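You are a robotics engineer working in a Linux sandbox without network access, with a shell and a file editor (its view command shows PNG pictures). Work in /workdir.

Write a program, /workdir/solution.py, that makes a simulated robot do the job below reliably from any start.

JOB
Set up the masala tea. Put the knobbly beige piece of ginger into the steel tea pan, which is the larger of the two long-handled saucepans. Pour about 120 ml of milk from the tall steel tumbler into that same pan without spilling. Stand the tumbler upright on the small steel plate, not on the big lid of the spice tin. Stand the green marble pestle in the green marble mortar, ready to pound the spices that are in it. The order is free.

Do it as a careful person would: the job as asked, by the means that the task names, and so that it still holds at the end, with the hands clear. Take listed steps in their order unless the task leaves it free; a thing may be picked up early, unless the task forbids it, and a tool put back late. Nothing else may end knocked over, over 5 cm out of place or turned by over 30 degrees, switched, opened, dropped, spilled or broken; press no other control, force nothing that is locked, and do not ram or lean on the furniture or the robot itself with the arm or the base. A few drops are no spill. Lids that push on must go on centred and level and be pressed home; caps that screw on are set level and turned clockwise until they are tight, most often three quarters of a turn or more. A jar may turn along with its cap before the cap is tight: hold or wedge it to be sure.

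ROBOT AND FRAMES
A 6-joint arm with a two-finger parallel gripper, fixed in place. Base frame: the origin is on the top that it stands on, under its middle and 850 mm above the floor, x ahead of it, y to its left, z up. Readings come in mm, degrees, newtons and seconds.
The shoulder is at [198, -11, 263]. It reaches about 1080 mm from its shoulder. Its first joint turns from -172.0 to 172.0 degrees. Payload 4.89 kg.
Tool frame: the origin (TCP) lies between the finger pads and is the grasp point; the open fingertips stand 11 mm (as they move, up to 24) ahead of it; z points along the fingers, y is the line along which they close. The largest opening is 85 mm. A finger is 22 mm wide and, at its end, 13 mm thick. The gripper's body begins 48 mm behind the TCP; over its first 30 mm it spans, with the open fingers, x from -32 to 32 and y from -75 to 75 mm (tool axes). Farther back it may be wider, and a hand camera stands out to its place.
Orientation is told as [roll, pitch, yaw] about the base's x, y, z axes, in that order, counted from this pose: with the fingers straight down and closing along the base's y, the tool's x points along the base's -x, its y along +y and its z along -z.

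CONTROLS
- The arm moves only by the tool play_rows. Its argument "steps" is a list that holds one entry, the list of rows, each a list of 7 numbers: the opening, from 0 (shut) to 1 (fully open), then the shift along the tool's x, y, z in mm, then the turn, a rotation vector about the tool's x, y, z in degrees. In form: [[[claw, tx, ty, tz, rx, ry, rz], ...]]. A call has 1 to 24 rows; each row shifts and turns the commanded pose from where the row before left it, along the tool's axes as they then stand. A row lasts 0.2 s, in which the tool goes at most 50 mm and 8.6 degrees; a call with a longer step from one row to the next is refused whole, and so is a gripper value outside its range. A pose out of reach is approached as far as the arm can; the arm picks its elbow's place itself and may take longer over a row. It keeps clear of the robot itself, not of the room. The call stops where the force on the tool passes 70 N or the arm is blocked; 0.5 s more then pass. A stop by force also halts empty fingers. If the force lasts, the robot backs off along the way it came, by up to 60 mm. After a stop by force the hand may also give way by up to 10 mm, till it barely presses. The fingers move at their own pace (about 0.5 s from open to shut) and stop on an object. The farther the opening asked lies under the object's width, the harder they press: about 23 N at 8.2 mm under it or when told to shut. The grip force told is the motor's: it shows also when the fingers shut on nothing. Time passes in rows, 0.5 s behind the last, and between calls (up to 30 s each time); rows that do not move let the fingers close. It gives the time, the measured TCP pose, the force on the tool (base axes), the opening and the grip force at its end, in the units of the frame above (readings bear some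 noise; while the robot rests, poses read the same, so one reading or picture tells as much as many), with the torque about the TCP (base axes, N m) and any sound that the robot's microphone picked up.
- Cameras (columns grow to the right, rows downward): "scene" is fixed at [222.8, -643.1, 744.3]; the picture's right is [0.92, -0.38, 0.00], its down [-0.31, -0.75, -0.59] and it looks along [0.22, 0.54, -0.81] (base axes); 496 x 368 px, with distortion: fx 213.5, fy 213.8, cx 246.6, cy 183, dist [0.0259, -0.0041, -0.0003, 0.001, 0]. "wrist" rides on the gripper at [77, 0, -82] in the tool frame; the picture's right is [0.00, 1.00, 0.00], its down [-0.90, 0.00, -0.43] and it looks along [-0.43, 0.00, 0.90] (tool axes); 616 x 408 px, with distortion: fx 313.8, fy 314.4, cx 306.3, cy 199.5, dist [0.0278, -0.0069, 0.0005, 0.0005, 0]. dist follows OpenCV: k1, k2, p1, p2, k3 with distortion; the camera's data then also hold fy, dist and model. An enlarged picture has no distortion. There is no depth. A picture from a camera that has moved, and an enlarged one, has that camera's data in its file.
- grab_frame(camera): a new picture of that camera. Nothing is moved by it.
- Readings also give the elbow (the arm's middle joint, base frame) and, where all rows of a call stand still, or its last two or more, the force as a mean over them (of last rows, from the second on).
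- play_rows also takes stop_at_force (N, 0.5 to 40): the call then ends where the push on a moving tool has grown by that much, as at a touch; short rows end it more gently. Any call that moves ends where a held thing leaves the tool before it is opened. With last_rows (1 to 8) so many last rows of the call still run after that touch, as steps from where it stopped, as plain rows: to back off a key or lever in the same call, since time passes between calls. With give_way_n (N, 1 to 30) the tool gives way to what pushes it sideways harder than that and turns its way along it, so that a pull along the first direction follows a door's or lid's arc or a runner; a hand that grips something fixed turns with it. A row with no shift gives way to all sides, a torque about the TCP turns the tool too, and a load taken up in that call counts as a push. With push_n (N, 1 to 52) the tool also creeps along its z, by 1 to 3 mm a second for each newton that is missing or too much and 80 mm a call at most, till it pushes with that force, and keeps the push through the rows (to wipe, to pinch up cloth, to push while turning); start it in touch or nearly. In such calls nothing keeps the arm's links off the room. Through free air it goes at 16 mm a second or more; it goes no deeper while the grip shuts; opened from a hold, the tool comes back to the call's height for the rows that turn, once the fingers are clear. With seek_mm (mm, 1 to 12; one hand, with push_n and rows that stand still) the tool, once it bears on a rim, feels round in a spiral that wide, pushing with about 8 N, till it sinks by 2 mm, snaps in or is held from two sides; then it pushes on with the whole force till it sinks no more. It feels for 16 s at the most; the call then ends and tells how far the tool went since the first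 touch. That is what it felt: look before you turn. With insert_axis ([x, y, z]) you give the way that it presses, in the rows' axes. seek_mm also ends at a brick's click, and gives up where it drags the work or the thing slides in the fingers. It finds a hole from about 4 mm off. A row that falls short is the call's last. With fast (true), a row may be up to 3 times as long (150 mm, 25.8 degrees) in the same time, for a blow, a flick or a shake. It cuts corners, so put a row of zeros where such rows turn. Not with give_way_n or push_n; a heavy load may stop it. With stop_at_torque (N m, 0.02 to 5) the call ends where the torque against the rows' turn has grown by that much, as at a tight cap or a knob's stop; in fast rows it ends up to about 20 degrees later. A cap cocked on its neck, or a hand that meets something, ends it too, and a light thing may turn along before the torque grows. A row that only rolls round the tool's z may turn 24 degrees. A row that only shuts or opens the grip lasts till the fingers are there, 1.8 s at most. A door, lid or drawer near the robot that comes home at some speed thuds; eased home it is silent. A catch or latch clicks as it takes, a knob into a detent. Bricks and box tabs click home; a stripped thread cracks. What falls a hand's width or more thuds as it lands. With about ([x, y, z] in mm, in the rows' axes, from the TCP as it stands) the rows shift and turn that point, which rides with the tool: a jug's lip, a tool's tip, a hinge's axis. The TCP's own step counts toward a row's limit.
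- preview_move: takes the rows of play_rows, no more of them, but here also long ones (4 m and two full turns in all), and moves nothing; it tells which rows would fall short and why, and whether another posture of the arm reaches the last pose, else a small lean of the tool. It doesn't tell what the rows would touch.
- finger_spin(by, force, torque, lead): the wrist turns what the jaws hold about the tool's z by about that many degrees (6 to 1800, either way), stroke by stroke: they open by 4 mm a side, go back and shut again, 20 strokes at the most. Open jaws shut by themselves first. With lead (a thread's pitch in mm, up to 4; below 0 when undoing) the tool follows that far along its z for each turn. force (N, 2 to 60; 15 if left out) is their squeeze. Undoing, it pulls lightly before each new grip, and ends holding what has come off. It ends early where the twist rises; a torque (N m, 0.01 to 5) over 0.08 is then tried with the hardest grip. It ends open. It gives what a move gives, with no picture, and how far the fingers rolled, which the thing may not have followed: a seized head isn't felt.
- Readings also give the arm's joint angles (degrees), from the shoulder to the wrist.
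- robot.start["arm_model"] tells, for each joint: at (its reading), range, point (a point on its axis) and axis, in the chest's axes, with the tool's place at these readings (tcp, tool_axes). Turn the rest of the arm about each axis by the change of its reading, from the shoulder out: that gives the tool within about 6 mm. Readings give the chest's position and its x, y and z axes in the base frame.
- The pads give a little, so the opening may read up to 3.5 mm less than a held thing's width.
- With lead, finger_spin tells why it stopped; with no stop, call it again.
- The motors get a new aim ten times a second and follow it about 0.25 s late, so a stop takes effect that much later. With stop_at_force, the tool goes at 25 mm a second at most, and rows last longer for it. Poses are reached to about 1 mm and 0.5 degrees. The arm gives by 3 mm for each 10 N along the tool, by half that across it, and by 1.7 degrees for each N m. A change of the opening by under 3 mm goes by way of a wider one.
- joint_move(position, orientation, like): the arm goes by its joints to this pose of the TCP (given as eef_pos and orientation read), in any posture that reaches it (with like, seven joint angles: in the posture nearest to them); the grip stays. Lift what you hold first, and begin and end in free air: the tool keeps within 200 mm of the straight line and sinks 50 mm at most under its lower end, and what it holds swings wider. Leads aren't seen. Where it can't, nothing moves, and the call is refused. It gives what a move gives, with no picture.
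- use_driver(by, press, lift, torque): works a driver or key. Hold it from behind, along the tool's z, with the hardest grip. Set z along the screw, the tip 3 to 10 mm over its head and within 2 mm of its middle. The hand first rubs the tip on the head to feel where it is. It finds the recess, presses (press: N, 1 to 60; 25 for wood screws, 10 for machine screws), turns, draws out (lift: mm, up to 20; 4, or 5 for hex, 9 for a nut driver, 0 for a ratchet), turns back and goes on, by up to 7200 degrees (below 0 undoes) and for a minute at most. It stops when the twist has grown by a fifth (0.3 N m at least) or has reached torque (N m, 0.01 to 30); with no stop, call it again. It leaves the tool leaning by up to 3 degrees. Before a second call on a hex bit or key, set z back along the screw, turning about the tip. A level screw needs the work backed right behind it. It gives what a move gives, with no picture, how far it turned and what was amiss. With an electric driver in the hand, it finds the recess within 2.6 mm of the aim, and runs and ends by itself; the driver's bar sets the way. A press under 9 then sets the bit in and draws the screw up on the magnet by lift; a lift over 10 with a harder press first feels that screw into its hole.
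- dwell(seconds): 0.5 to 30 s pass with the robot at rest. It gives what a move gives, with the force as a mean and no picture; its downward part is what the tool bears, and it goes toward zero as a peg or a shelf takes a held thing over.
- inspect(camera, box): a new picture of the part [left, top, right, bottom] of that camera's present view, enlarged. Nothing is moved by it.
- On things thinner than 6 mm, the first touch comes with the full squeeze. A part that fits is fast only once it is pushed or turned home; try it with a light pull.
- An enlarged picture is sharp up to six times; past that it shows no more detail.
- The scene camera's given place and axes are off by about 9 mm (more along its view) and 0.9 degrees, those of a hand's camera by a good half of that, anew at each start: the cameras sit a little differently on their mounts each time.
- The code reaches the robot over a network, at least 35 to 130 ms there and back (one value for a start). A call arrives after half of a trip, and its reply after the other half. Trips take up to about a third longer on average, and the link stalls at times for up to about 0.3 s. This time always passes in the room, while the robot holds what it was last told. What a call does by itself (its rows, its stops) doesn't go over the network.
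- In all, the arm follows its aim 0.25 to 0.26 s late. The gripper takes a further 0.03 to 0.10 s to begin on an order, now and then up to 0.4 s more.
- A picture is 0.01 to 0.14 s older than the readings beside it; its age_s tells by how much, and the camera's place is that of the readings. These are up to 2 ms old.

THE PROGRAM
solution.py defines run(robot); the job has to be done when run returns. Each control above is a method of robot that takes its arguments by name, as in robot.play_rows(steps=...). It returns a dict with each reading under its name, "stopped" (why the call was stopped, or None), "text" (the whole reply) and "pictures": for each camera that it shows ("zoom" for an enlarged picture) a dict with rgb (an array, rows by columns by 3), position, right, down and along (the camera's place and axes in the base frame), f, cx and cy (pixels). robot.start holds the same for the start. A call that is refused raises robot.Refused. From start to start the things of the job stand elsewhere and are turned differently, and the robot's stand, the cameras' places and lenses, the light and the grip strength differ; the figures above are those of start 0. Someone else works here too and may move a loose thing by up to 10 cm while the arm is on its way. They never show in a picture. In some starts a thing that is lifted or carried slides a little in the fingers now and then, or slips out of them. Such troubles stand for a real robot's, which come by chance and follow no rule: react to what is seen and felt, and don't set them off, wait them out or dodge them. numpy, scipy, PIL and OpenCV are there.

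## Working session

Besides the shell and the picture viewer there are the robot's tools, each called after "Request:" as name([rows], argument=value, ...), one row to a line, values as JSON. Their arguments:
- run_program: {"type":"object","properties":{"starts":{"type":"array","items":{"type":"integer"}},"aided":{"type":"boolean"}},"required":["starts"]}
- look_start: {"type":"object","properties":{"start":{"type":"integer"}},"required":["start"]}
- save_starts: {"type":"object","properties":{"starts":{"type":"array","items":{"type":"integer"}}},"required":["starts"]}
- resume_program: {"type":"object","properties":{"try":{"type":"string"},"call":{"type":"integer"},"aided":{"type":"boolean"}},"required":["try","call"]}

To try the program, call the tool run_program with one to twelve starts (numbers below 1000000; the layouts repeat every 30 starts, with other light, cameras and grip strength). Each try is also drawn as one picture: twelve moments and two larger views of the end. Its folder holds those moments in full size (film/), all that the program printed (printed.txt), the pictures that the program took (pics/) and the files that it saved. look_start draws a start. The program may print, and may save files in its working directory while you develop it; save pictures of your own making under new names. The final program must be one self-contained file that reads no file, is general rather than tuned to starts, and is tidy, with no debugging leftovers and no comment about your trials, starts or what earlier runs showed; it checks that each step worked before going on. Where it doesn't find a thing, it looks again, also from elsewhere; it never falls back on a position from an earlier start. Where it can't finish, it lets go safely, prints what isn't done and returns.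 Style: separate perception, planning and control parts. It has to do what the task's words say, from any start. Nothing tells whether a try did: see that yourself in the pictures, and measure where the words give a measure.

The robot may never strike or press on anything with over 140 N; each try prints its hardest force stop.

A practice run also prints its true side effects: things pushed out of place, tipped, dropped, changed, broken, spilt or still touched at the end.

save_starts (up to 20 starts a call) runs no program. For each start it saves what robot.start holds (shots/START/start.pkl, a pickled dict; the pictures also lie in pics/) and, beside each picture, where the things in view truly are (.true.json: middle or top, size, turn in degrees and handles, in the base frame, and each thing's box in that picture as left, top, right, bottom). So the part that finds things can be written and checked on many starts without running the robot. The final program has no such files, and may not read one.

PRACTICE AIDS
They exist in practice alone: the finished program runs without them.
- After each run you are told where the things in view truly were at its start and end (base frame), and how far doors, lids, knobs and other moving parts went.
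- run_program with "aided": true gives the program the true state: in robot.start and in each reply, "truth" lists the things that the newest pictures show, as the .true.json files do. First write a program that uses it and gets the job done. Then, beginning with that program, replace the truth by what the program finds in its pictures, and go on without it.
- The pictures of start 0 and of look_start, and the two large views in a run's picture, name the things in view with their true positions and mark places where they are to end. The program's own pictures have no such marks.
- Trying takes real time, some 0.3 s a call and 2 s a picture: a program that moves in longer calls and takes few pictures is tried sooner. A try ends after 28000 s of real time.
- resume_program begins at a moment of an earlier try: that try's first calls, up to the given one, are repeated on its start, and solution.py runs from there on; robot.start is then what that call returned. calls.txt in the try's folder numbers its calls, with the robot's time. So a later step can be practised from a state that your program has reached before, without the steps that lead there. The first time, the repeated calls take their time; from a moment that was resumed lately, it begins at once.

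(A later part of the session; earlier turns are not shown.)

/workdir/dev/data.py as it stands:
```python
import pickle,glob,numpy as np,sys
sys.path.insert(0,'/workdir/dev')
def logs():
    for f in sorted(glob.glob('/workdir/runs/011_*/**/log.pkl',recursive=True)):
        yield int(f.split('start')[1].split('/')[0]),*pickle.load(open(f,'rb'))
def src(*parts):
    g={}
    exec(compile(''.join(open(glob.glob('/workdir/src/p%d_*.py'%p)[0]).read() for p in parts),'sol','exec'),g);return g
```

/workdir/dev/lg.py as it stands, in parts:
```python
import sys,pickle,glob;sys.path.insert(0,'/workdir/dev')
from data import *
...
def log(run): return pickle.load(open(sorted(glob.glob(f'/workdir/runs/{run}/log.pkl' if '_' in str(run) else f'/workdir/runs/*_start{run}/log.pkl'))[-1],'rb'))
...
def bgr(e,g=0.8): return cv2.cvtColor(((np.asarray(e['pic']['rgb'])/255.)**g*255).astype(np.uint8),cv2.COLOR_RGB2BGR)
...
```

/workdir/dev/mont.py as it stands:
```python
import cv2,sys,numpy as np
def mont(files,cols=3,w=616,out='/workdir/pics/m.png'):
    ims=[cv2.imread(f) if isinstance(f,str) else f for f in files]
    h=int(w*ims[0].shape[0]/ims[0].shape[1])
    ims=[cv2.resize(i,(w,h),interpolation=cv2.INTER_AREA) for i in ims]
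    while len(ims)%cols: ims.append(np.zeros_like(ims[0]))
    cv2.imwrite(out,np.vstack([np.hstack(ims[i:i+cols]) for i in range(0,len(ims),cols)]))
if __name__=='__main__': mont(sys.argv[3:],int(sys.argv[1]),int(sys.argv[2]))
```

Request:
run_program(starts=[193,190,191,196,208,200,186,183], aided=true)

```text
start 193: the program ran to its end; ended at 317 s after 173 calls; force stops 0; side effects: none; picture: runs/035_start193/film.png
truly, at the start (base frame, mm): ginger piece middle [612.0, -773.0, 7.0], turned -144.0 degrees; steel tea pan middle [772.0, -461.0, 176.0], turned 135.0 degrees; tall steel tumbler middle [340.0, -340.0, 53.0], turned 106.0 degrees; small steel plate middle [344.0, 21.0, 7.0], turned 177.0 degrees; marble pestle middle [515.0, -486.0, 15.0], turned -152.0 degrees; marble mortar middle [379.0, -530.0, 27.0], turned 40.0 degrees
truly, at the end (base frame, mm): ginger piece middle [612.0, -773.0, 7.0], turned -144.0 degrees; steel tea pan middle [772.0, -461.0, 176.0], turned 135.0 degrees; tall steel tumbler middle [340.0, -340.0, 53.0], turned 106.0 degrees; small steel plate middle [344.0, 21.0, 7.0], turned 177.0 degrees; marble pestle middle [381.0, -526.0, 68.0], turned 139.0 degrees; marble mortar middle [379.0, -530.0, 27.0], turned 40.0 degrees; clove middle [395.0, -554.0, 26.0], turned 129.0 degrees; clove middle [378.0, -554.0, 22.0], turned 176.0 degrees; clove middle [374.0, -545.0, 19.0], turned -159.0 degrees; clove middle [370.0, -551.0, 21.0], turned -178.0 degrees; cardamom pod middle [362.0, -538.0, 20.0], turned -111.0 degrees; left burner knob middle [692.0, -628.0, 56.0], turned to 0.0 degrees (shut 0.0, open 165.0); peppercorn middle [483.0, -279.0, 6.0], turned -45.0 degrees; small steel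 cup middle [481.0, -276.0, 15.0], turned -45.0 degrees; peppercorn middle [477.0, -278.0, 6.0], turned 29.0 degrees; peppercorn middle [473.0, -276.0, 6.0], turned 64.0 degrees
truly, parts that move: left burner knob turns from 0 (shut) to 165 (open) degrees: 0 at the start, 0 to 0 on the way, 0 at the end
calls 173 pics 26 cpu 38 t 316.4

start 190: the program ran to its end; ended at 1411 s after 812 calls; force stops 0; side effects: none; picture: runs/035_start190/film.png
truly, at the start (base frame, mm): ginger piece middle [850.0, -45.0, 7.0], turned -152.0 degrees; steel tea pan middle [872.0, 220.0, 176.0], turned 180.0 degrees; tall steel tumbler middle [344.0, -70.0, 53.0], turned 113.0 degrees; small steel plate middle [239.0, 234.0, 7.0], turned 107.0 degrees; marble pestle middle [760.0, 35.0, 15.0], turned -44.0 degrees; marble mortar middle [640.0, -7.0, 27.0], turned -171.0 degrees
truly, at the end (base frame, mm): ginger piece middle [850.0, -45.0, 7.0], turned -152.0 degrees; steel tea pan middle [872.0, 220.0, 176.0], turned 180.0 degrees; tall steel tumbler middle [344.0, -70.0, 53.0], turned 113.0 degrees; small steel plate middle [239.0, 234.0, 7.0], turned 107.0 degrees; marble pestle middle [660.0, -26.0, 65.0], turned -29.0 degrees; marble mortar middle [640.0, -7.0, 27.0], turned -171.0 degrees; clove middle [613.0, -17.0, 25.0], turned 9.0 degrees; clove middle [624.0, 17.0, 26.0], turned -73.0 degrees; left burner knob middle [933.0, 45.0, 56.0], turned to 0.0 degrees (shut 0.0, open 165.0); small steel cup middle [535.0, 145.0, 15.0], turned 0.0 degrees
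truly, parts that move: left burner knob turns from 0 (shut) to 165 (open) degrees: 0 at the start, 0 to 0 on the way, 0 at the end
Not done: standing the pestle in the mortar, as the pestle is not seen.
calls 812 pics 112 cpu 113 t 1410.7

start 191: the program ran to its end; ended at 934 s after 657 calls; force stops 0; side effects: none; picture: runs/035_start191/film.png
truly, at the start (base frame, mm): ginger piece middle [360.0, -491.0, 7.0], turned -73.0 degrees; steel tea pan middle [772.0, -461.0, 176.0], turned 135.0 degrees; tall steel tumbler middle [269.0, -370.0, 53.0], turned 71.0 degrees; small steel plate middle [361.0, -116.0, 7.0], turned 3.0 degrees; marble pestle middle [426.0, -571.0, 15.0], turned -70.0 degrees; marble mortar middle [453.0, -459.0, 27.0], turned -45.0 degrees
truly, at the end (base frame, mm): ginger piece middle [360.0, -491.0, 7.0], turned -73.0 degrees; steel tea pan middle [772.0, -461.0, 176.0], turned 135.0 degrees; tall steel tumbler middle [269.0, -370.0, 53.0], turned 71.0 degrees; small steel plate middle [361.0, -116.0, 7.0], turned 3.0 degrees; marble pestle middle [454.0, -486.0, 66.0], turned -90.0 degrees; marble mortar middle [453.0, -459.0, 27.0], turned -45.0 degrees; clove middle [479.0, -461.0, 22.0], turned 101.0 degrees; clove middle [437.0, -457.0, 20.0], turned 93.0 degrees; cardamom pod middle [471.0, -446.0, 21.0], turned -77.0 degrees; clove middle [447.0, -446.0, 19.0], turned 152.0 degrees; cardamom pod middle [449.0, -440.0, 21.0], turned 163.0 degrees; peppercorn middle [485.0, -290.0, 6.0], turned -143.0 degrees; small steel cup middle [481.0, -276.0, 15.0], turned -45.0 degrees; peppercorn middle [482.0, -270.0, 6.0], turned -16.0 degrees; peppercorn middle [475.0, -264.0, 6.0], turned 113.0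 degrees; peppercorn middle [485.0, -263.0, 6.0], turned -41.0 degrees
truly, parts that move: left burner knob turns from 0 (shut) to 165 (open) degrees: 0 at the start, 0 to 0 on the way, 0 at the end
Not done: standing the pestle in the mortar, as the pestle is not where it was.
calls 657 pics 122 cpu 158 t 934.0

start 196: the program ran to its end; ended at 975 s after 740 calls; force stops 0; side effects: none; picture: runs/035_start196/film.png
truly, at the start (base frame, mm): ginger piece middle [397.0, -444.0, 7.0], turned 25.0 degrees; steel tea pan middle [772.0, -461.0, 176.0], turned 135.0 degrees; tall steel tumbler middle [185.0, -295.0, 53.0], turned -105.0 degrees; small steel plate middle [378.0, -191.0, 7.0], turned -88.0 degrees; marble pestle middle [562.0, -513.0, 15.0], turned -89.0 degrees; marble mortar middle [497.0, -493.0, 27.0], turned -45.0 degrees
truly, at the end (base frame, mm): ginger piece middle [397.0, -444.0, 7.0], turned 25.0 degrees; steel tea pan middle [772.0, -461.0, 176.0], turned 135.0 degrees; tall steel tumbler middle [185.0, -295.0, 53.0], turned -105.0 degrees; small steel plate middle [378.0, -191.0, 7.0], turned -88.0 degrees; marble pestle middle [502.0, -520.0, 65.0], turned -77.0 degrees; marble mortar middle [497.0, -493.0, 27.0], turned -45.0 degrees; clove middle [521.0, -496.0, 22.0], turned 98.0 degrees; cardamom pod middle [507.0, -479.0, 20.0], turned -92.0 degrees; cardamom pod middle [489.0, -478.0, 20.0], turned 157.0 degrees; clove middle [486.0, -486.0, 19.0], turned 108.0 degrees; rice grain middle [548.0, -393.0, 1.0], turned 171.0 degrees; left burner knob middle [692.0, -628.0, 56.0], turned to 0.0 degrees (shut 0.0, open 165.0); small steel cup middle [481.0, -276.0, 15.0], turned -45.0 degrees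; left pan support middle [830.0, -514.0, 103.0], turned -47.0 degrees
truly, parts that move: left burner knob turns from 0 (shut) to 165 (open) degrees: 0 at the start, 0 to 0 on the way, 0 at the end
Not done: standing the pestle in the mortar, as the pestle is not where it was.
calls 740 pics 153 cpu 171 t 975.5

start 208: the program ran to its end; ended at 184 s after 93 calls; force stops 0; side effects: none; picture: runs/035_start208/film.png
truly, at the start (base frame, mm): ginger piece middle [496.0, -644.0, 7.0], turned 112.0 degrees; steel tea pan middle [772.0, -461.0, 176.0], turned 135.0 degrees; tall steel tumbler middle [303.0, -387.0, 53.0], turned 158.0 degrees; small steel plate middle [351.0, -170.0, 7.0], turned 53.0 degrees; marble pestle middle [565.0, -438.0, 15.0], turned 59.0 degrees; marble mortar middle [399.0, -546.0, 27.0], turned -11.0 degrees
truly, at the end (base frame, mm): ginger piece middle [496.0, -644.0, 7.0], turned 112.0 degrees; steel tea pan middle [772.0, -461.0, 176.0], turned 135.0 degrees; tall steel tumbler middle [303.0, -387.0, 53.0], turned 158.0 degrees; small steel plate middle [351.0, -170.0, 7.0], turned 53.0 degrees; marble pestle middle [403.0, -560.0, 68.0], turned -79.0 degrees; marble mortar middle [399.0, -546.0, 27.0], turned -11.0 degrees; clove middle [387.0, -568.0, 23.0], turned 67.0 degrees; clove middle [385.0, -554.0, 19.0], turned 127.0 degrees; clove middle [385.0, -544.0, 19.0], turned 152.0 degrees; cardamom pod middle [384.0, -537.0, 20.0], turned -170.0 degrees; cardamom pod middle [395.0, -533.0, 20.0], turned -62.0 degrees; clove middle [422.0, -538.0, 22.0], turned 146.0 degrees; small steel cup middle [481.0, -276.0, 15.0], turned -45.0 degrees; peppercorn middle [482.0, -270.0, 6.0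], turned -16.0 degrees; peppercorn middle [475.0, -264.0, 6.0], turned 113.0 degrees; peppercorn middle [485.0, -263.0, 6.0], turned -41.0 degrees
truly, parts that move: left burner knob turns from 0 (shut) to 165 (open) degrees: 0 at the start, 0 to 0 on the way, 0 at the end
calls 93 pics 13 cpu 35 t 184.2

start 200: the program ran to its end; ended at 634 s after 360 calls; force stops 0; side effects: none; picture: runs/035_start200/film.png
truly, at the start (base frame, mm): ginger piece middle [459.0, -609.0, 7.0], turned -90.0 degrees; steel tea pan middle [737.0, -426.0, 176.0], turned 135.0 degrees; tall steel tumbler middle [366.0, -313.0, 53.0], turned 55.0 degrees; small steel plate middle [322.0, -97.0, 7.0], turned 77.0 degrees; marble pestle middle [527.0, -478.0, 15.0], turned -89.0 degrees; marble mortar middle [379.0, -522.0, 27.0], turned 18.0 degrees
truly, at the end (base frame, mm): ginger piece middle [459.0, -609.0, 7.0], turned -90.0 degrees; steel tea pan middle [737.0, -426.0, 176.0], turned 135.0 degrees; tall steel tumbler middle [366.0, -313.0, 53.0], turned 55.0 degrees; small steel plate middle [322.0, -97.0, 7.0], turned 77.0 degrees; marble pestle middle [382.0, -520.0, 68.0], turned 60.0 degrees; marble mortar middle [379.0, -522.0, 27.0], turned 18.0 degrees; clove middle [382.0, -499.0, 21.0], turned 159.0 degrees; clove middle [357.0, -533.0, 21.0], turned 142.0 degrees; left burner knob middle [656.0, -593.0, 56.0], turned to 0.0 degrees (shut 0.0, open 165.0); rice grain middle [513.0, -358.0, 1.0], turned 171.0 degrees; left pan support middle [795.0, -479.0, 103.0], turned -47.0 degrees; small steel cup middle [445.0, -240.0, 15.0], turned -45.0 degrees; peppercorn middle [437.0, -241.0, 6.0], turned 64.0 degrees; peppercorn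 middle [446.0, -235.0, 6.0], turned -16.0 degrees; peppercorn middle [440.0, -228.0, 6.0], turned 113.0 degrees; gas stove middle [886.0, -591.0, 56.0], turned -47.0 degrees
truly, parts that move: left burner knob turns from 0 (shut) to 165 (open) degrees: 0 at the start, 0 to 0 on the way, 0 at the end; right burner knob turns from 0 (shut) to 165 (open) degrees: 0 at the start, 0 to 0 on the way, 0 at the end
calls 360 pics 43 cpu 62 t 633.7

start 186: the program ran to its end; ended at 626 s after 337 calls; force stops 0; side effects: harm booked: bruised (cardamom, law chai: 0.0 to 0.0009); picture: runs/035_start186/film.png
truly, at the start (base frame, mm): ginger piece middle [663.0, 61.0, 7.0], turned 22.0 degrees; steel tea pan middle [872.0, 220.0, 176.0], turned 180.0 degrees; tall steel tumbler middle [350.0, -55.0, 53.0], turned 116.0 degrees; small steel plate middle [360.0, 122.0, 7.0], turned 138.0 degrees; marble pestle middle [760.0, 35.0, 15.0], turned -44.0 degrees; marble mortar middle [688.0, -99.0, 27.0], turned -59.0 degrees
truly, at the end (base frame, mm): ginger piece middle [663.0, 61.0, 7.0], turned 22.0 degrees; steel tea pan middle [872.0, 220.0, 176.0], turned 180.0 degrees; tall steel tumbler middle [350.0, -55.0, 53.0], turned 116.0 degrees; small steel plate middle [360.0, 122.0, 7.0], turned 138.0 degrees; marble pestle middle [698.0, -95.0, 68.0], turned -140.0 degrees; marble mortar middle [688.0, -99.0, 27.0], turned -59.0 degrees; cardamom pod middle [690.0, -79.0, 21.0], turned -116.0 degrees; clove middle [672.0, -90.0, 20.0], turned 26.0 degrees; clove middle [706.0, -121.0, 24.0], turned 107.0 degrees; clove middle [669.0, -97.0, 21.0], turned 32.0 degrees; cardamom pod middle [669.0, -105.0, 21.0], turned 70.0 degrees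; left burner knob middle [933.0, 45.0, 56.0], turned to 0.0 degrees (shut 0.0, open 165.0); small steel cup middle [535.0, 145.0, 15.0], turned 0.0 degrees; left pan support middle [951.0, 223.0, 103.0], turned -2.0 degrees; gas stove middle [1094.0, 209.0, 56.0], turned -2.0 degrees
truly, parts that move: left burner knob turns from 0 (shut) to 165 (open) degrees: 0 at the start, 0 to 0 on the way, 0 at the end
calls 337 pics 44 cpu 47 t 625.4

start 183: the program ran to its end; ended at 374 s after 109 calls; force stops 0; side effects: none; picture: runs/035_start183/film.png
truly, at the start (base frame, mm): ginger piece middle [637.0, -692.0, 7.0], turned 7.0 degrees; steel tea pan middle [772.0, -461.0, 176.0], turned 135.0 degrees; tall steel tumbler middle [322.0, -256.0, 53.0], turned 129.0 degrees; small steel plate middle [295.0, -90.0, 7.0], turned 60.0 degrees; marble pestle middle [562.0, -513.0, 15.0], turned -89.0 degrees; marble mortar middle [497.0, -493.0, 27.0], turned -45.0 degrees
truly, at the end (base frame, mm): ginger piece middle [637.0, -692.0, 7.0], turned 7.0 degrees; steel tea pan middle [772.0, -461.0, 176.0], turned 135.0 degrees; tall steel tumbler middle [322.0, -256.0, 53.0], turned 129.0 degrees; small steel plate middle [295.0, -90.0, 7.0], turned 60.0 degrees; marble pestle middle [501.0, -500.0, 68.0], turned 65.0 degrees; marble mortar middle [497.0, -493.0, 27.0], turned -45.0 degrees; left burner knob middle [692.0, -628.0, 56.0], turned to 0.0 degrees (shut 0.0, open 165.0); small steel cup middle [481.0, -276.0, 15.0], turned -45.0 degrees; left pan support middle [830.0, -515.0, 103.0], turned -47.0 degrees
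truly, parts that move: left burner knob turns from 0 (shut) to 165 (open) degrees: 0 at the start, 0 to 0 on the way, 0 at the end
Not done: standing the pestle in the mortar, as the worktop cannot be looked over.
calls 109 pics 13 cpu 444 t 374.3
```

```bash
cd /workdir; for s in 183 208 190; do echo == $s; grep -v -E "miss| rub " runs/035_start$s/dbg.txt | cut -c1-190 | head -70; done
```

```text
== 183
[31] survey dir-44.9 -145 h135 mortar [ 497.8 -492.3]; pan [ 827.9 -515.4]; tin [588.  -20.2]; tumbler [ 323.1 -255.4]; plate [296.  -90.1]; cup [ 482.1 -275.1]; pestle [ 564.7 -513.6] -90; 
[36] confirm mortar True [ 497.6 -492.6   54. ] az0 el90 pic7
[36] find_pods 86
[41] confirm pestle True [ 563.5 -513.4   15.4] az-89 el0 pic8
[42] plan_shove pestle 4 [ 564.3 -558.1   28.4   91.    28. ] [ 565.4 -623.    28.4   91.    28. ]
[42] plan_shove pestle 4 [ 564.3 -558.1   28.4   91.    28. ] [ 565.4 -623.    28.4   91.    28. ]
[46] confirm pestle True [ 563.3 -513.5   15.4] az-89 el0 pic9
[58] confirm pestle True [ 566.1 -578.7   15.4] az-88 el0 pic10
[62] confirm pestle True [ 566.  -578.6   15.4] az-88 el0 pic11
[69] take pestle [ 567.  -603.2   28.4   92.4   28. ] w29.7 hold foot[60.5  0.4 46.6] up-62.1
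[73] confirm mortar True [ 497.7 -493.    54. ] az0 el90 pic12
[79] touch_down 54.43 [ 514.4 -451.2]
[86] touch_down 21.30 [ 508.1 -501.6]
[97] clear_floor yaw 246 17.32
[97] bed_pestle 17.32
TIPPED -1
[101] TROUBLE in move the hand was stopped [ 470.3 -569.9   95.1  246.4  -79.5] 44.1 stopped in row 4: the force on the tool changed by as much as was asked; the commanded pose now lies on t
[103] TROUBLE in go there is no clear way [ 470.3 -569.9   95.1  246.4  -79.5] 84.8 stopped in row 4: the force on the tool changed by as much as was asked; the commanded pose now lies on th
[103] TROUBLE in go there is no clear way [ 470.3 -569.9   95.1  246.4  -79.5] 84.8 stopped in row 4: the force on the tool changed by as much as was asked; the commanded pose now lies on th
[103] TROUBLE in go there is no clear way [ 470.3 -569.9   95.1  246.4  -79.5] 84.8 stopped in row 4: the force on the tool changed by as much as was asked; the commanded pose now lies on th
[103] TROUBLE in go there is no clear way [ 470.3 -569.9   95.1  246.4  -79.5] 84.8 stopped in row 4: the force on the tool changed by as much as was asked; the commanded pose now lies on th
[103] TROUBLE in go there is no clear way [ 470.3 -569.9   95.1  246.4  -79.5] 84.8 stopped in row 4: the force on the tool changed by as much as was asked; the commanded pose now lies on th
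[103] TROUBLE in survey the worktop cannot be looked over [ 470.3 -569.9   95.1  246.4  -79.5] 84.8 stopped in row 4: the force on the tool changed by as much as was asked; the commanded pos
[104] TROUBLE in go there is no clear way [ 470.3 -569.9   95.2  246.4  -79.5] 84.8 stopped in row 4: the force on the tool changed by as much as was asked; the commanded pose now lies on th
[104] TROUBLE in go there is no clear way [ 470.3 -569.9   95.2  246.4  -79.5] 84.8 stopped in row 4: the force on the tool changed by as much as was asked; the commanded pose now lies on th
[104] TROUBLE in go there is no clear way [ 470.3 -569.9   95.2  246.4  -79.5] 84.8 stopped in row 4: the force on the tool changed by as much as was asked; the commanded pose now lies on th
[104] TROUBLE in go there is no clear way [ 470.3 -569.9   95.2  246.4  -79.5] 84.8 stopped in row 4: the force on the tool changed by as much as was asked; the commanded pose now lies on th
[104] TROUBLE in go there is no clear way [ 470.3 -569.9   95.2  246.4  -79.5] 84.8 stopped in row 4: the force on the tool changed by as much as was asked; the commanded pose now lies on th
[104] TROUBLE in survey the worktop cannot be looked over [ 470.3 -569.9   95.2  246.4  -79.5] 84.8 stopped in row 4: the force on the tool changed by as much as was asked; the commanded pos
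[105] TROUBLE in go there is no clear way [ 470.3 -569.9   95.2  246.4  -79.5] 84.8 stopped in row 4: the force on the tool changed by as much as was asked; the commanded pose now lies on th
[105] TROUBLE in go there is no clear way [ 470.3 -569.9   95.2  246.4  -79.5] 84.8 stopped in row 4: the force on the tool changed by as much as was asked; the commanded pose now lies on th
[105] TROUBLE in go there is no clear way [ 470.3 -569.9   95.2  246.4  -79.5] 84.8 stopped in row 4: the force on the tool changed by as much as was asked; the commanded pose now lies on th
[105] TROUBLE in go there is no clear way [ 470.3 -569.9   95.2  246.4  -79.5] 84.8 stopped in row 4: the force on the tool changed by as much as was asked; the commanded pose now lies on th
[105] TROUBLE in go there is no clear way [ 470.3 -569.9   95.2  246.4  -79.5] 84.8 stopped in row 4: the force on the tool changed by as much as was asked; the commanded pose now lies on th
[105] TROUBLE in survey the worktop cannot be looked over [ 470.3 -569.9   95.2  246.4  -79.5] 84.8 stopped in row 4: the force on the tool changed by as much as was asked; the commanded pos
[106] TROUBLE in go there is no clear way [ 470.3 -569.9   95.2  246.4  -79.5] 84.8 stopped in row 4: the force on the tool changed by as much as was asked; the commanded pose now lies on th
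[106] TROUBLE in go there is no clear way [ 470.3 -569.9   95.2  246.4  -79.5] 84.8 stopped in row 4: the force on the tool changed by as much as was asked; the commanded pose now lies on th
[106] TROUBLE in go there is no clear way [ 470.3 -569.9   95.2  246.4  -79.5] 84.8 stopped in row 4: the force on the tool changed by as much as was asked; the commanded pose now lies on th
[106] TROUBLE in go there is no clear way [ 470.3 -569.9   95.2  246.4  -79.5] 84.8 stopped in row 4: the force on the tool changed by as much as was asked; the commanded pose now lies on th
[106] TROUBLE in go there is no clear way [ 470.3 -569.9   95.2  246.4  -79.5] 84.8 stopped in row 4: the force on the tool changed by as much as was asked; the commanded pose now lies on th
[106] TROUBLE in survey the worktop cannot be looked over [ 470.3 -569.9   95.2  246.4  -79.5] 84.8 stopped in row 4: the force on the tool changed by as much as was asked; the commanded pos
[107] TROUBLE in go there is no clear way [ 470.3 -569.9   95.2  246.4  -79.5] 84.8 stopped in row 4: the force on the tool changed by as much as was asked; the commanded pose now lies on th
[107] TROUBLE in go there is no clear way [ 470.3 -569.9   95.2  246.4  -79.5] 84.8 stopped in row 4: the force on the tool changed by as much as was asked; the commanded pose now lies on th
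[107] TROUBLE in go there is no clear way [ 470.3 -569.9   95.2  246.4  -79.5] 84.8 stopped in row 4: the force on the tool changed by as much as was asked; the commanded pose now lies on th
[107] TROUBLE in go there is no clear way [ 470.3 -569.9   95.2  246.4  -79.5] 84.8 stopped in row 4: the force on the tool changed by as much as was asked; the commanded pose now lies on th
[107] TROUBLE in go there is no clear way [ 470.3 -569.9   95.2  246.4  -79.5] 84.8 stopped in row 4: the force on the tool changed by as much as was asked; the commanded pose now lies on th
[107] TROUBLE in survey the worktop cannot be looked over [ 470.3 -569.9   95.2  246.4  -79.5] 84.8 stopped in row 4: the force on the tool changed by as much as was asked; the commanded pos
[108] TROUBLE in go there is no clear way [ 470.3 -569.9   95.2  246.4  -79.5] 84.8 stopped in row 4: the force on the tool changed by as much as was asked; the commanded pose now lies on th
[108] TROUBLE in go there is no clear way [ 470.3 -569.9   95.2  246.4  -79.5] 84.8 stopped in row 4: the force on the tool changed by as much as was asked; the commanded pose now lies on th
[108] TROUBLE in go there is no clear way [ 470.3 -569.9   95.2  246.4  -79.5] 84.8 stopped in row 4: the force on the tool changed by as much as was asked; the commanded pose now lies on th
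[108] TROUBLE in go there is no clear way [ 470.3 -569.9   95.2  246.4  -79.5] 84.8 stopped in row 4: the force on the tool changed by as much as was asked; the commanded pose now lies on th
[108] TROUBLE in go there is no clear way [ 470.3 -569.9   95.2  246.4  -79.5] 84.8 stopped in row 4: the force on the tool changed by as much as was asked; the commanded pose now lies on th
[108] TROUBLE in survey the worktop cannot be looked over [ 470.3 -569.9   95.2  246.4  -79.5] 84.8 stopped in row 4: the force on the tool changed by as much as was asked; the commanded pos
== 208
[29] survey dir-44.8 -147 h135 mortar [ 398.9 -544.8]; pan [ 827.3 -515.1]; tin [586.9 -19.8]; tumbler [ 302.3 -387.1]; plate [ 351.4 -169.8]; cup [ 480.6 -275. ]; pestle [ 565.6 -435.7] 59;
[33] confirm mortar True [ 398.7 -545.2   54. ] az0 el90 pic7
[33] find_pods 120
[37] confirm pestle True [ 565.5 -436.1   15.4] az59 el0 pic8
[45] confirm pestle True [ 564.8 -436.5   15.4] az59 el0 pic9
[52] take pestle [ 581.  -409.6   27.2 -121.1   42. ] w29.1 hold foot[53.7 -0.3 63. ] up-48.1
[57] confirm mortar True [ 398.6 -545.4   54. ] az0 el90 pic10
[64] touch_down 55.80 [ 397.1 -591.3]
[69] touch_down 21.00 [ 390.  -551.4]
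[80] clear_floor yaw 90 17.24
[80] bed_pestle 17.24
TIPPED 1
[89] confirm mortar True [ 398.8 -545.6   54. ] az0 el90 pic11
[93] find_pestle_in_mortar [ 403.3 -557.6   68.5] az0 el90 0.15 pic12 w85.1
[93] pestle_stands True
== 190
[32] survey dir0.1 -146 h-179 mortar [639.8  -7.1]; pan [949.6 220. ]; tin [429.4 400.1]; tumbler [343.3 -70.5]; plate [239.2 233.1]; cup [534.7 144.8]; pestle [762.3  33.5] -43; ginger [848
[37] confirm mortar True [639.7  -7.1  54. ] az0 el90 pic7
[37] find_pods -40
[41] confirm pestle True [760.6  34.   15.4] az-43 el0 pic8
[46] confirm pestle True [761.5  34.8  15.4] az-43 el0 pic9
[53] take pestle [784.3  13.1  27.2 136.6  42. ] w29.5 hold foot[52.7  0.8 62.9] up-48.2
[58] confirm mortar True [639.9  -6.7  54. ] az0 el90 pic10
[64] touch_down 56.00 [673.5 -36.9]
[69] touch_down 20.68 [626.9 -11.5]
[77] clear_floor yaw 138 19.58
[77] bed_pestle 19.58
[83] confirm mortar True [639.7  -6.7  54. ] az0 el90 pic11
[89] touch_down 54.04 [674.  -38.8]
[94] touch_down 20.86 [632.4 -12.8]
[102] clear_floor yaw 138 17.06
[102] bed_pestle 17.06
TIPPED 1
[111] confirm mortar True [640.4  -7.1  54. ] az0 el90 pic12
[116] find_pestle_in_mortar [647.3 -17.4  54. ] az-42 el36 0.06 pic13 w84.8
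[116] pestle_stands False
[116] TROUBLE in stand_pestle the pestle is not seen upright in the mortar [725.4  56.5 167.4 217.1  56.1] 84.8 stopped in row 18: the force on the tool changed by as much as was asked; the 
[142] find_pestle_in_mortar [651.2 -18.7  55.9] az-46 el39 0.05 pic18 w84.8
[142] survey dir0.1 -146 h-180 mortar [640.   -7.1]; pan [949.7 219.8]; tin [429.6 400.3]; tumbler [343.2 -70.4]; plate [239.8 233.3]; cup [534.9 144.7]; pestle [651.2 -18.7] -46; ginger [84
[147] confirm mortar True [639.9  -6.7  54. ] az0 el90 pic19
[152] find_pestle_in_mortar [651.  -18.3  55.9] az-46 el39 0.05 pic20 w84.8
[152] pestle_stands False
[156] confirm mortar True [639.8  -6.7  54. ] az0 el90 pic21
[156] find_pods -128
[160] find_pestle_in_mortar [651.  -18.2  55.9] az-46 el39 0.04 pic22 w84.8
[160] confirm pestle True [651.  -18.2  55.9] az-46 el39 pic22
[165] find_pestle_in_mortar [650.2 -19.3  55.9] az-40 el39 0.04 pic23 w38.7
[165] confirm pestle True [650.2 -19.3  55.9] az-40 el39 pic23
[173] take pestle [669.  -38.8  89.3 134.    3. ] w29.3 hold foot[62.6 -4.2 68.5] up-47.9
[178] confirm mortar True [639.7  -6.9  54. ] az0 el90 pic24
[183] touch_down None [663.9  27.7]
[183] bed_pestle None
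[188] confirm mortar True [640.   -6.6  54. ] az0 el90 pic25
[193] touch_down None [665.7  31. ]
[193] bed_pestle None
[199] confirm mortar True [640.1  -6.7  54. ] az0 el90 pic26
[204] touch_down None [666.1  28.9]
[204] bed_pestle None
[210] confirm mortar True [640.   -6.7  54. ] az0 el90 pic27
[216] touch_down None [666.6  29.8]
[216] bed_pestle None
[222] confirm mortar True [639.9  -6.8  54. ] az0 el90 pic28
[227] touch_down None [665.3  29.8]
[227] bed_pestle None
[233] confirm mortar True [639.9  -6.6  54. ] az0 el90 pic29
[238] touch_down None [664.7  29.6]
[238] bed_pestle None
[244] confirm mortar True [640.1  -6.9  54. ] az0 el90 pic30
[249] touch_down None [666.1  26.6]
[249] bed_pestle None
[250] TROUBLE in stand_pestle the pestle does not come down in the mortar [659.1  22.6 175.3 233.7 -46.7] 29.3 stopped in row 18: the force on the tool changed by as much as was asked; the c
[281] find_pestle_in_mortar [651.4 -18.4  55.9] az-34 el39 0.05 pic35 w85.2
[281] survey dir0.1 -146 h-180 mortar [639.7  -6.9]; pan [949.1 219.9]; tin [429.5 400.2]; tumbler [343.3 -70.2]; plate [239.6 233.4]; cup [534.6 144.9]; pestle [651.4 -18.4] -34; ginger [84
[286] confirm mortar True [640.  -7.  54.] az0 el90 pic36
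[290] find_pestle_in_mortar [652.3 -17.4  55.9] az-40 el39 0.05 pic37 w85.2
[290] pestle_stands False
[294] confirm mortar True [639.9  -6.7  54. ] az0 el90 pic38
[294] find_pods -125
[298] find_pestle_in_mortar [651.6 -18.2  55.9] az-34 el39 0.04 pic39 w85.2
[298] confirm pestle True [651.6 -18.2  55.9] az-34 el39 pic39
[303] find_pestle_in_mortar [651.6 -18.2  55.9] az-34 el39 0.04 pic40 w39.0
[303] confirm pestle True [651.6 -18.2  55.9] az-34 el39 pic40
[310] take pestle [674.  -33.3  89.3 146.    3. ] w29.2 hold foot[62.4  0.8 69.1] up-48.0
[314] confirm mortar True [639.9  -6.8  54. ] az0 el90 pic41
[319] touch_down None [664.2  29.1]
[319] bed_pestle None
```

```bash
cd /workdir && for s in 191 196 200 186; do echo == $s; grep -v -E "miss| rub |confirm mortar" runs/035_start$s/dbg.txt | cut -c1-150 | awk '/TIPPED/{p=1} p' | head -42; done
```

```text
== 191
TIPPED 1
[119] find_pestle_in_mortar [ 452.8 -488.4   66.6] az-86 el60 0.09 pic13 w85.4
[119] pestle_stands False
[119] TROUBLE in stand_pestle the pestle is not seen upright in the mortar [ 355.8 -572.5  100.7   48.2   85. ] 85.4 stopped in row 20: the force on t
[147] survey dir-44.9 -146 h135 mortar [ 453.7 -459.8]; pan [ 827.9 -516.5]; tin [587.4 -21.7]; tumbler [ 269.  -371.4]; plate [ 361.3 -117.5]; cup [ 
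[152] find_pods 93
[157] find_pestle_in_mortar [ 453.7 -486.9   66.6] az-90 el60 0.05 pic20 w85.4
[157] confirm pestle False [ 452.7 -513.7   50.5] az0 el90 pic20
[157] find_pestle_in_mortar [ 453.7 -486.9   66.6] az-90 el60 0.05 pic20 w85.4
[162] find_pestle_in_mortar [ 453.7 -486.9   66.6] az-90 el60 0.05 pic21 w85.4
[167] find_pestle_in_mortar [ 454.1 -483.7   61.5] az-82 el48 0.05 pic22 w85.4
[167] confirm pestle False [ 453.7 -486.9   66.6] az-90 el60 pic22
[167] find_pestle_in_mortar [ 453.7 -486.9   66.6] az-90 el60 0.05 pic22 w85.4
[172] find_pestle_in_mortar [ 453.7 -486.9   66.6] az-90 el60 0.05 pic23 w85.4
[178] confirm pestle False [ 453.7 -486.9   66.6] az-90 el60 pic24
[178] TROUBLE in locate the pestle is not seen [ 457.3 -390.5  165.2  267.5   55.3] 85.4 stopped in row 20: the force on the tool changed by as much a
[206] survey dir-44.9 -146 h135 mortar [ 453.7 -459.4]; pan [ 827.7 -516.3]; tin [587.2 -21.8]; tumbler [ 269.2 -371.7]; plate [ 361.3 -117.2]; cup [ 
[211] find_pods 102
[216] find_pestle_in_mortar [ 453.7 -486.9   66.6] az-90 el60 0.05 pic31 w85.4
[216] confirm pestle False [ 453.7 -514.1   50.5] az0 el90 pic31
[216] find_pestle_in_mortar [ 453.7 -486.9   66.6] az-90 el60 0.05 pic31 w85.4
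[221] find_pestle_in_mortar [ 453.7 -486.9   66.6] az-90 el60 0.05 pic32 w85.4
[226] find_pestle_in_mortar [ 454.7 -486.9   66.6] az-88 el60 0.05 pic33 w85.4
[226] confirm pestle True [ 454.7 -486.9   66.6] az-88 el60 pic33
[231] confirm pestle False [ 454.7 -486.9   66.6] az-88 el60 pic34
[235] find_pestle_in_mortar [ 453.7 -486.9   66.6] az-90 el60 0.05 pic35 w39.0
[235] confirm pestle False [ 454.7 -516.8   50.5] az0 el90 pic35
[235] find_pestle_in_mortar [ 453.7 -486.9   66.6] az-90 el60 0.05 pic35 w39.0
[240] find_pestle_in_mortar [ 453.7 -486.8   66. ] az-90 el57 0.05 pic36 w39.0
[245] find_pestle_in_mortar [ 454.1 -483.6   61.5] az-82 el48 0.05 pic37 w39.0
[245] confirm pestle False [ 453.7 -486.8   66. ] az-90 el57 pic37
[245] find_pestle_in_mortar [ 454.7 -486.9   66.6] az-88 el60 0.05 pic37 w39.0
[250] find_pestle_in_mortar [ 454.7 -486.9   66.6] az-88 el60 0.06 pic38 w39.0
[254] find_pestle_in_mortar [ 458.5 -486.6   66. ] az-74 el57 0.10 pic39 w39.0
[254] confirm pestle False [ 454.7 -486.9   66.6] az-88 el60 pic39
[254] find_pestle_in_mortar [ 454.7 -486.9   66.6] az-88 el60 0.09 pic39 w39.0
[254] TROUBLE in locate the pestle is not seen [ 442.4 -521.7  197.4  249.5   -4.4] 39.0 stopped in row 20: the force on the tool changed by as much a
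[284] survey dir-44.9 -146 h135 mortar [ 453.9 -459.8]; pan [ 827.9 -516.7]; tin [587.5 -21.9]; tumbler [ 269.1 -371.5]; plate [ 361.8 -117.5]; cup [ 
[289] find_pods 93
[294] find_pestle_in_mortar [ 453.8 -487.3   66.6] az-90 el60 0.05 pic46 w85.3
[294] confirm pestle False [ 452.8 -512.8   50.5] az0 el90 pic46
[294] find_pestle_in_mortar [ 453.8 -487.3   66.6] az-90 el60 0.05 pic46 w85.3
== 196
TIPPED 1
[112] find_pestle_in_mortar [ 503.7 -520.5   66. ] az-78 el57 0.06 pic16 w85.2
[112] pestle_stands False
[112] TROUBLE in stand_pestle the pestle is not seen upright in the mortar [ 404.4 -546.3  168.2   29.9   55.7] 85.2 stopped in row 16: the force on t
[138] survey dir-44.8 -146 h135 mortar [ 497.8 -492.9]; pan [ 828.9 -515.4]; tin [588.5 -20.3]; tumbler [ 185.2 -294.5]; plate [ 379.1 -191.1]; cup [ 
[143] find_pods 82
[147] find_pestle_in_mortar [ 503.5 -520.1   66. ] az-78 el57 0.05 pic23 w85.2
[147] confirm pestle False [ 508.1 -547.    50.5] az0 el90 pic23
[147] find_pestle_in_mortar [ 503.5 -520.1   66. ] az-78 el57 0.05 pic23 w85.2
[151] find_pestle_in_mortar [ 503.5 -520.1   66. ] az-78 el57 0.05 pic24 w85.2
[155] find_pestle_in_mortar [ 503.5 -520.1   66. ] az-78 el57 0.04 pic25 w85.2
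[155] confirm pestle True [ 503.5 -520.1   66. ] az-78 el57 pic25
[161] confirm pestle False [ 503.5 -520.1   66. ] az-78 el57 pic26
[165] find_pestle_in_mortar [ 503.5 -520.1   66. ] az-78 el57 0.05 pic27 w39.1
[165] confirm pestle False [ 509.4 -548.1   50.5] az0 el90 pic27
[165] find_pestle_in_mortar [ 503.5 -520.1   66. ] az-78 el57 0.05 pic27 w39.1
[169] find_pestle_in_mortar [ 503.5 -520.1   66. ] az-78 el57 0.05 pic28 w39.1
[173] find_pestle_in_mortar [ 503.5 -520.1   66. ] az-78 el57 0.04 pic29 w39.1
[173] confirm pestle True [ 503.5 -520.1   66. ] az-78 el57 pic29
[177] confirm pestle False [ 503.5 -520.1   66. ] az-78 el57 pic30
[181] find_pestle_in_mortar [ 503.5 -520.1   66. ] az-78 el57 0.05 pic31 w39.1
[181] confirm pestle False [ 509.6 -548.1   50.5] az0 el90 pic31
[181] find_pestle_in_mortar [ 503.5 -520.1   66. ] az-78 el57 0.05 pic31 w39.1
[185] find_pestle_in_mortar [ 503.5 -520.1   66. ] az-78 el57 0.05 pic32 w39.1
[189] find_pestle_in_mortar [ 503.5 -520.1   66. ] az-78 el57 0.04 pic33 w39.1
[189] confirm pestle True [ 503.5 -520.1   66. ] az-78 el57 pic33
[193] confirm pestle False [ 503.5 -520.1   66. ] az-78 el57 pic34
[197] find_pestle_in_mortar [ 503.5 -520.1   66.6] az-78 el60 0.05 pic35 w39.1
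[197] confirm pestle False [ 509.5 -548.5   50.5] az0 el90 pic35
[197] find_pestle_in_mortar [ 503.5 -520.1   66.6] az-78 el60 0.05 pic35 w39.1
[201] find_pestle_in_mortar [ 503.5 -520.1   66. ] az-78 el57 0.05 pic36 w39.1
[205] find_pestle_in_mortar [ 503.5 -520.1   66. ] az-78 el57 0.04 pic37 w39.1
[205] confirm pestle True [ 503.5 -520.1   66. ] az-78 el57 pic37
[210] confirm pestle False [ 503.5 -520.1   66. ] az-78 el57 pic38
[215] find_pestle_in_mortar [ 503.5 -520.1   66. ] az-78 el57 0.05 pic39 w39.1
[215] confirm pestle False [ 509.5 -548.    50.5] az0 el90 pic39
[215] find_pestle_in_mortar [ 503.5 -520.1   66. ] az-78 el57 0.05 pic39 w39.1
[220] find_pestle_in_mortar [ 503.5 -520.1   66. ] az-78 el57 0.05 pic40 w39.1
[224] find_pestle_in_mortar [ 503.5 -520.1   66. ] az-78 el57 0.04 pic41 w39.1
[224] confirm pestle True [ 503.5 -520.1   66. ] az-78 el57 pic41
[224] TROUBLE in arrive the pestle is not where it was [ 474.1 -496.8  198.5  141.9   -4.8] 39.1 stopped in row 16: the force on the tool changed by a
[251] survey dir-44.8 -146 h135 mortar [ 498.2 -492.9]; pan [ 828.4 -515.5]; tin [588.2 -20.3]; tumbler [ 185.5 -294.7]; plate [ 379.2 -191. ]; cup [ 
== 200
TIPPED 1
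[114] find_pestle_in_mortar [ 394.1 -539.    59.7] az-46 el45 0.06 pic13 w85.2
[114] pestle_stands False
[114] TROUBLE in stand_pestle the pestle is not seen upright in the mortar [ 481.1 -551.1  169.1  164.3   55.4] 85.2 stopped in row 6: the force on th
[136] find_pestle_in_mortar [ 395.  -538.5   59.7] az-44 el45 0.05 pic18 w85.2
[136] survey dir-44.9 -146 h135 mortar [ 379.1 -523.1]; pan [ 792.6 -480.8]; tin [552.   14.1]; tumbler [ 366.5 -312.8]; plate [322.  -98.2]; cup [ 44
[144] find_pestle_in_mortar [ 394.5 -538.7   59.7] az-46 el45 0.06 pic20 w85.2
[144] pestle_stands False
[148] find_pods -96
[152] find_pestle_in_mortar [ 394.6 -538.9   59.7] az-46 el45 0.04 pic22 w85.2
[152] confirm pestle True [ 394.6 -538.9   59.7] az-46 el45 pic22
[157] find_pestle_in_mortar [ 394.6 -538.9   59.7] az-46 el45 0.04 pic23 w39.3
[157] confirm pestle True [ 394.6 -538.9   59.7] az-46 el45 pic23
[164] take pestle [ 405.  -549.6   87.3  134.    -3. ] w28.7 hold foot[54.2  0.  60.5] up-48.2
[173] touch_down 56.81 [ 388.5 -476.9]
[178] touch_down 23.70 [ 391.3 -518.8]
[188] clear_floor yaw 258 19.80
[188] bed_pestle 19.80
[197] touch_down 58.69 [ 389.7 -480.4]
[202] touch_down 20.78 [ 391.9 -522.8]
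[212] clear_floor yaw 258 18.27
[212] bed_pestle 18.27
[222] touch_down 54.00 [ 389.3 -480.7]
[227] touch_down 20.09 [ 391.  -517.6]
[238] clear_floor yaw 258 18.40
[238] bed_pestle 18.40
[248] touch_down 55.26 [ 388.4 -478.4]
[253] touch_down 17.40 [ 387.9 -526.6]
[258] clear_floor yaw 258 17.40
[258] bed_pestle 17.40
[271] find_pestle_in_mortar [ 385.1 -507.6   55.9] az78 el39 0.06 pic29 w85.3
[271] pestle_stands False
[271] TROUBLE in stand_pestle the pestle is not seen upright in the mortar [ 485.  -525.9  168.9  177.9   55.9] 85.3 stopped in row 6: the force on th
[297] find_pestle_in_mortar [ 385.5 -507.1   55.9] az78 el39 0.07 pic34 w85.3
[297] survey dir-44.9 -146 h135 mortar [ 379.2 -522.2]; pan [ 792.1 -480.6]; tin [551.6  13.7]; tumbler [ 366.8 -312.9]; plate [322.1 -98.1]; cup [ 44
[306] find_pestle_in_mortar [ 384.9 -507.3   55.9] az80 el39 0.04 pic36 w85.3
[306] pestle_stands False
[310] find_pods -156
[314] find_pestle_in_mortar [ 384.9 -507.2   55.9] az80 el39 0.04 pic38 w85.3
[314] confirm pestle True [ 384.9 -507.2   55.9] az80 el39 pic38
[320] find_pestle_in_mortar [ 384.9 -507.2   55.9] az80 el39 0.04 pic39 w39.0
[320] confirm pestle True [ 384.9 -507.2   55.9] az80 el39 pic39
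== 186
TIPPED 1
[111] find_pestle_in_mortar [691.8 -82.8  55.9] az66 el39 0.07 pic13 w85.1
[111] pestle_stands False
[111] TROUBLE in stand_pestle the pestle is not seen upright in the mortar [753.2 -15.7 170.4 231.   55.5] 85.1 stopped in row 4: the force on the too
[134] find_pestle_in_mortar [695.5 -79.9  57.8] az76 el42 0.06 pic18 w85.1
[134] survey dir0.1 -145 h-180 mortar [687.9 -98. ]; pan [949.7 220.9]; tin [430.  400.6]; tumbler [350.1 -54.6]; plate [361.  122.2]; cup [535.2 145.
[143] find_pestle_in_mortar [693.6 -83.   55.9] az70 el39 0.06 pic20 w85.1
[143] pestle_stands False
[147] find_pods -153
[151] find_pestle_in_mortar [693.  -82.8  55.9] az72 el39 0.05 pic22 w85.1
[151] confirm pestle True [693.  -82.8  55.9] az72 el39 pic22
[157] find_pestle_in_mortar [693.  -82.8  55.9] az72 el39 0.05 pic23 w39.4
[157] confirm pestle True [693.  -82.8  55.9] az72 el39 pic23
[164] take pestle [ 701.4  -57.1   89.3 -108.     3. ] w29.7 hold foot[63.1 -0.6 68.8] up-48.0
[173] touch_down None [729.1 -79.4]
[173] bed_pestle None
[185] touch_down None [730.8 -78. ]
[185] bed_pestle None
[195] touch_down None [729.4 -79.2]
[195] bed_pestle None
[206] touch_down None [730.1 -79.7]
[206] bed_pestle None
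[217] touch_down None [730.8 -78.1]
[217] bed_pestle None
[228] touch_down None [728.9 -79.4]
[228] bed_pestle None
[239] touch_down None [728.8 -79.3]
[239] bed_pestle None
[240] TROUBLE in stand_pestle the pestle does not come down in the mortar [720.5 -82.4 177.2 203.5 -47.9] 29.7 stopped in row 4: the force on the tool
[270] find_pestle_in_mortar [696.1 -83.5  55.9] az72 el39 0.06 pic35 w84.9
[270] survey dir0.1 -145 h-180 mortar [688.3 -97.9]; pan [949.7 220.8]; tin [430.2 400.5]; tumbler [350.1 -54.7]; plate [361.  122.2]; cup [535.1 145.
[278] find_pestle_in_mortar [695.9 -83.7  55.9] az72 el39 0.06 pic37 w84.9
[278] pestle_stands False
[282] find_pods -145
[286] find_pestle_in_mortar [695.7 -83.7  55.9] az72 el39 0.05 pic39 w84.9
[286] confirm pestle True [695.7 -83.7  55.9] az72 el39 pic39
[292] find_pestle_in_mortar [695.7 -83.7  55.9] az72 el39 0.05 pic40 w39.2
[292] confirm pestle True [695.7 -83.7  55.9] az72 el39 pic40
[299] take pestle [ 704.1  -58.    89.3 -108.     3. ] w29.2 hold foot[63.5 -0.9 68.7] up-48.2
[309] touch_down 56.46 [ 649.6 -122.8]
[314] touch_down 21.28 [687.1 -87.4]
[324] clear_floor yaw 36 17.29
```

```bash
cd /workdir && cat > dev/t_hv.py <<'EOF'
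import sys;sys.path.insert(0,'/workdir/dev')
from lg import *
ims=[]
for a in sys.argv[1:]:
    r,i=a.split(':');e=log(r)[int(i)];im=bgr(e)[:,206:406];im=cv2.resize(im,None,fx=1.5,fy=1.5,interpolation=cv2.INTER_CUBIC);cv2.putText(im,a,(5,600),0,.6,(0,255,255),2);ims.append(im)
while len(ims)%6: ims.append(ims[0]*0)
cv2.imwrite('/workdir/pics/m.png',np.vstack([np.hstack(ims[i:i+6]) for i in range(0,len(ims),6)]))
EOF
python3 dev/t_hv.py 035_start190:10 035_start190:24 035_start190:25 035_start190:41 035_start186:24 035_start200:24 033_start201:55 033_start201:59 033_start193:43 033_start196:105 033_start304:32 033_start198:43
```

```text
(no output)
```

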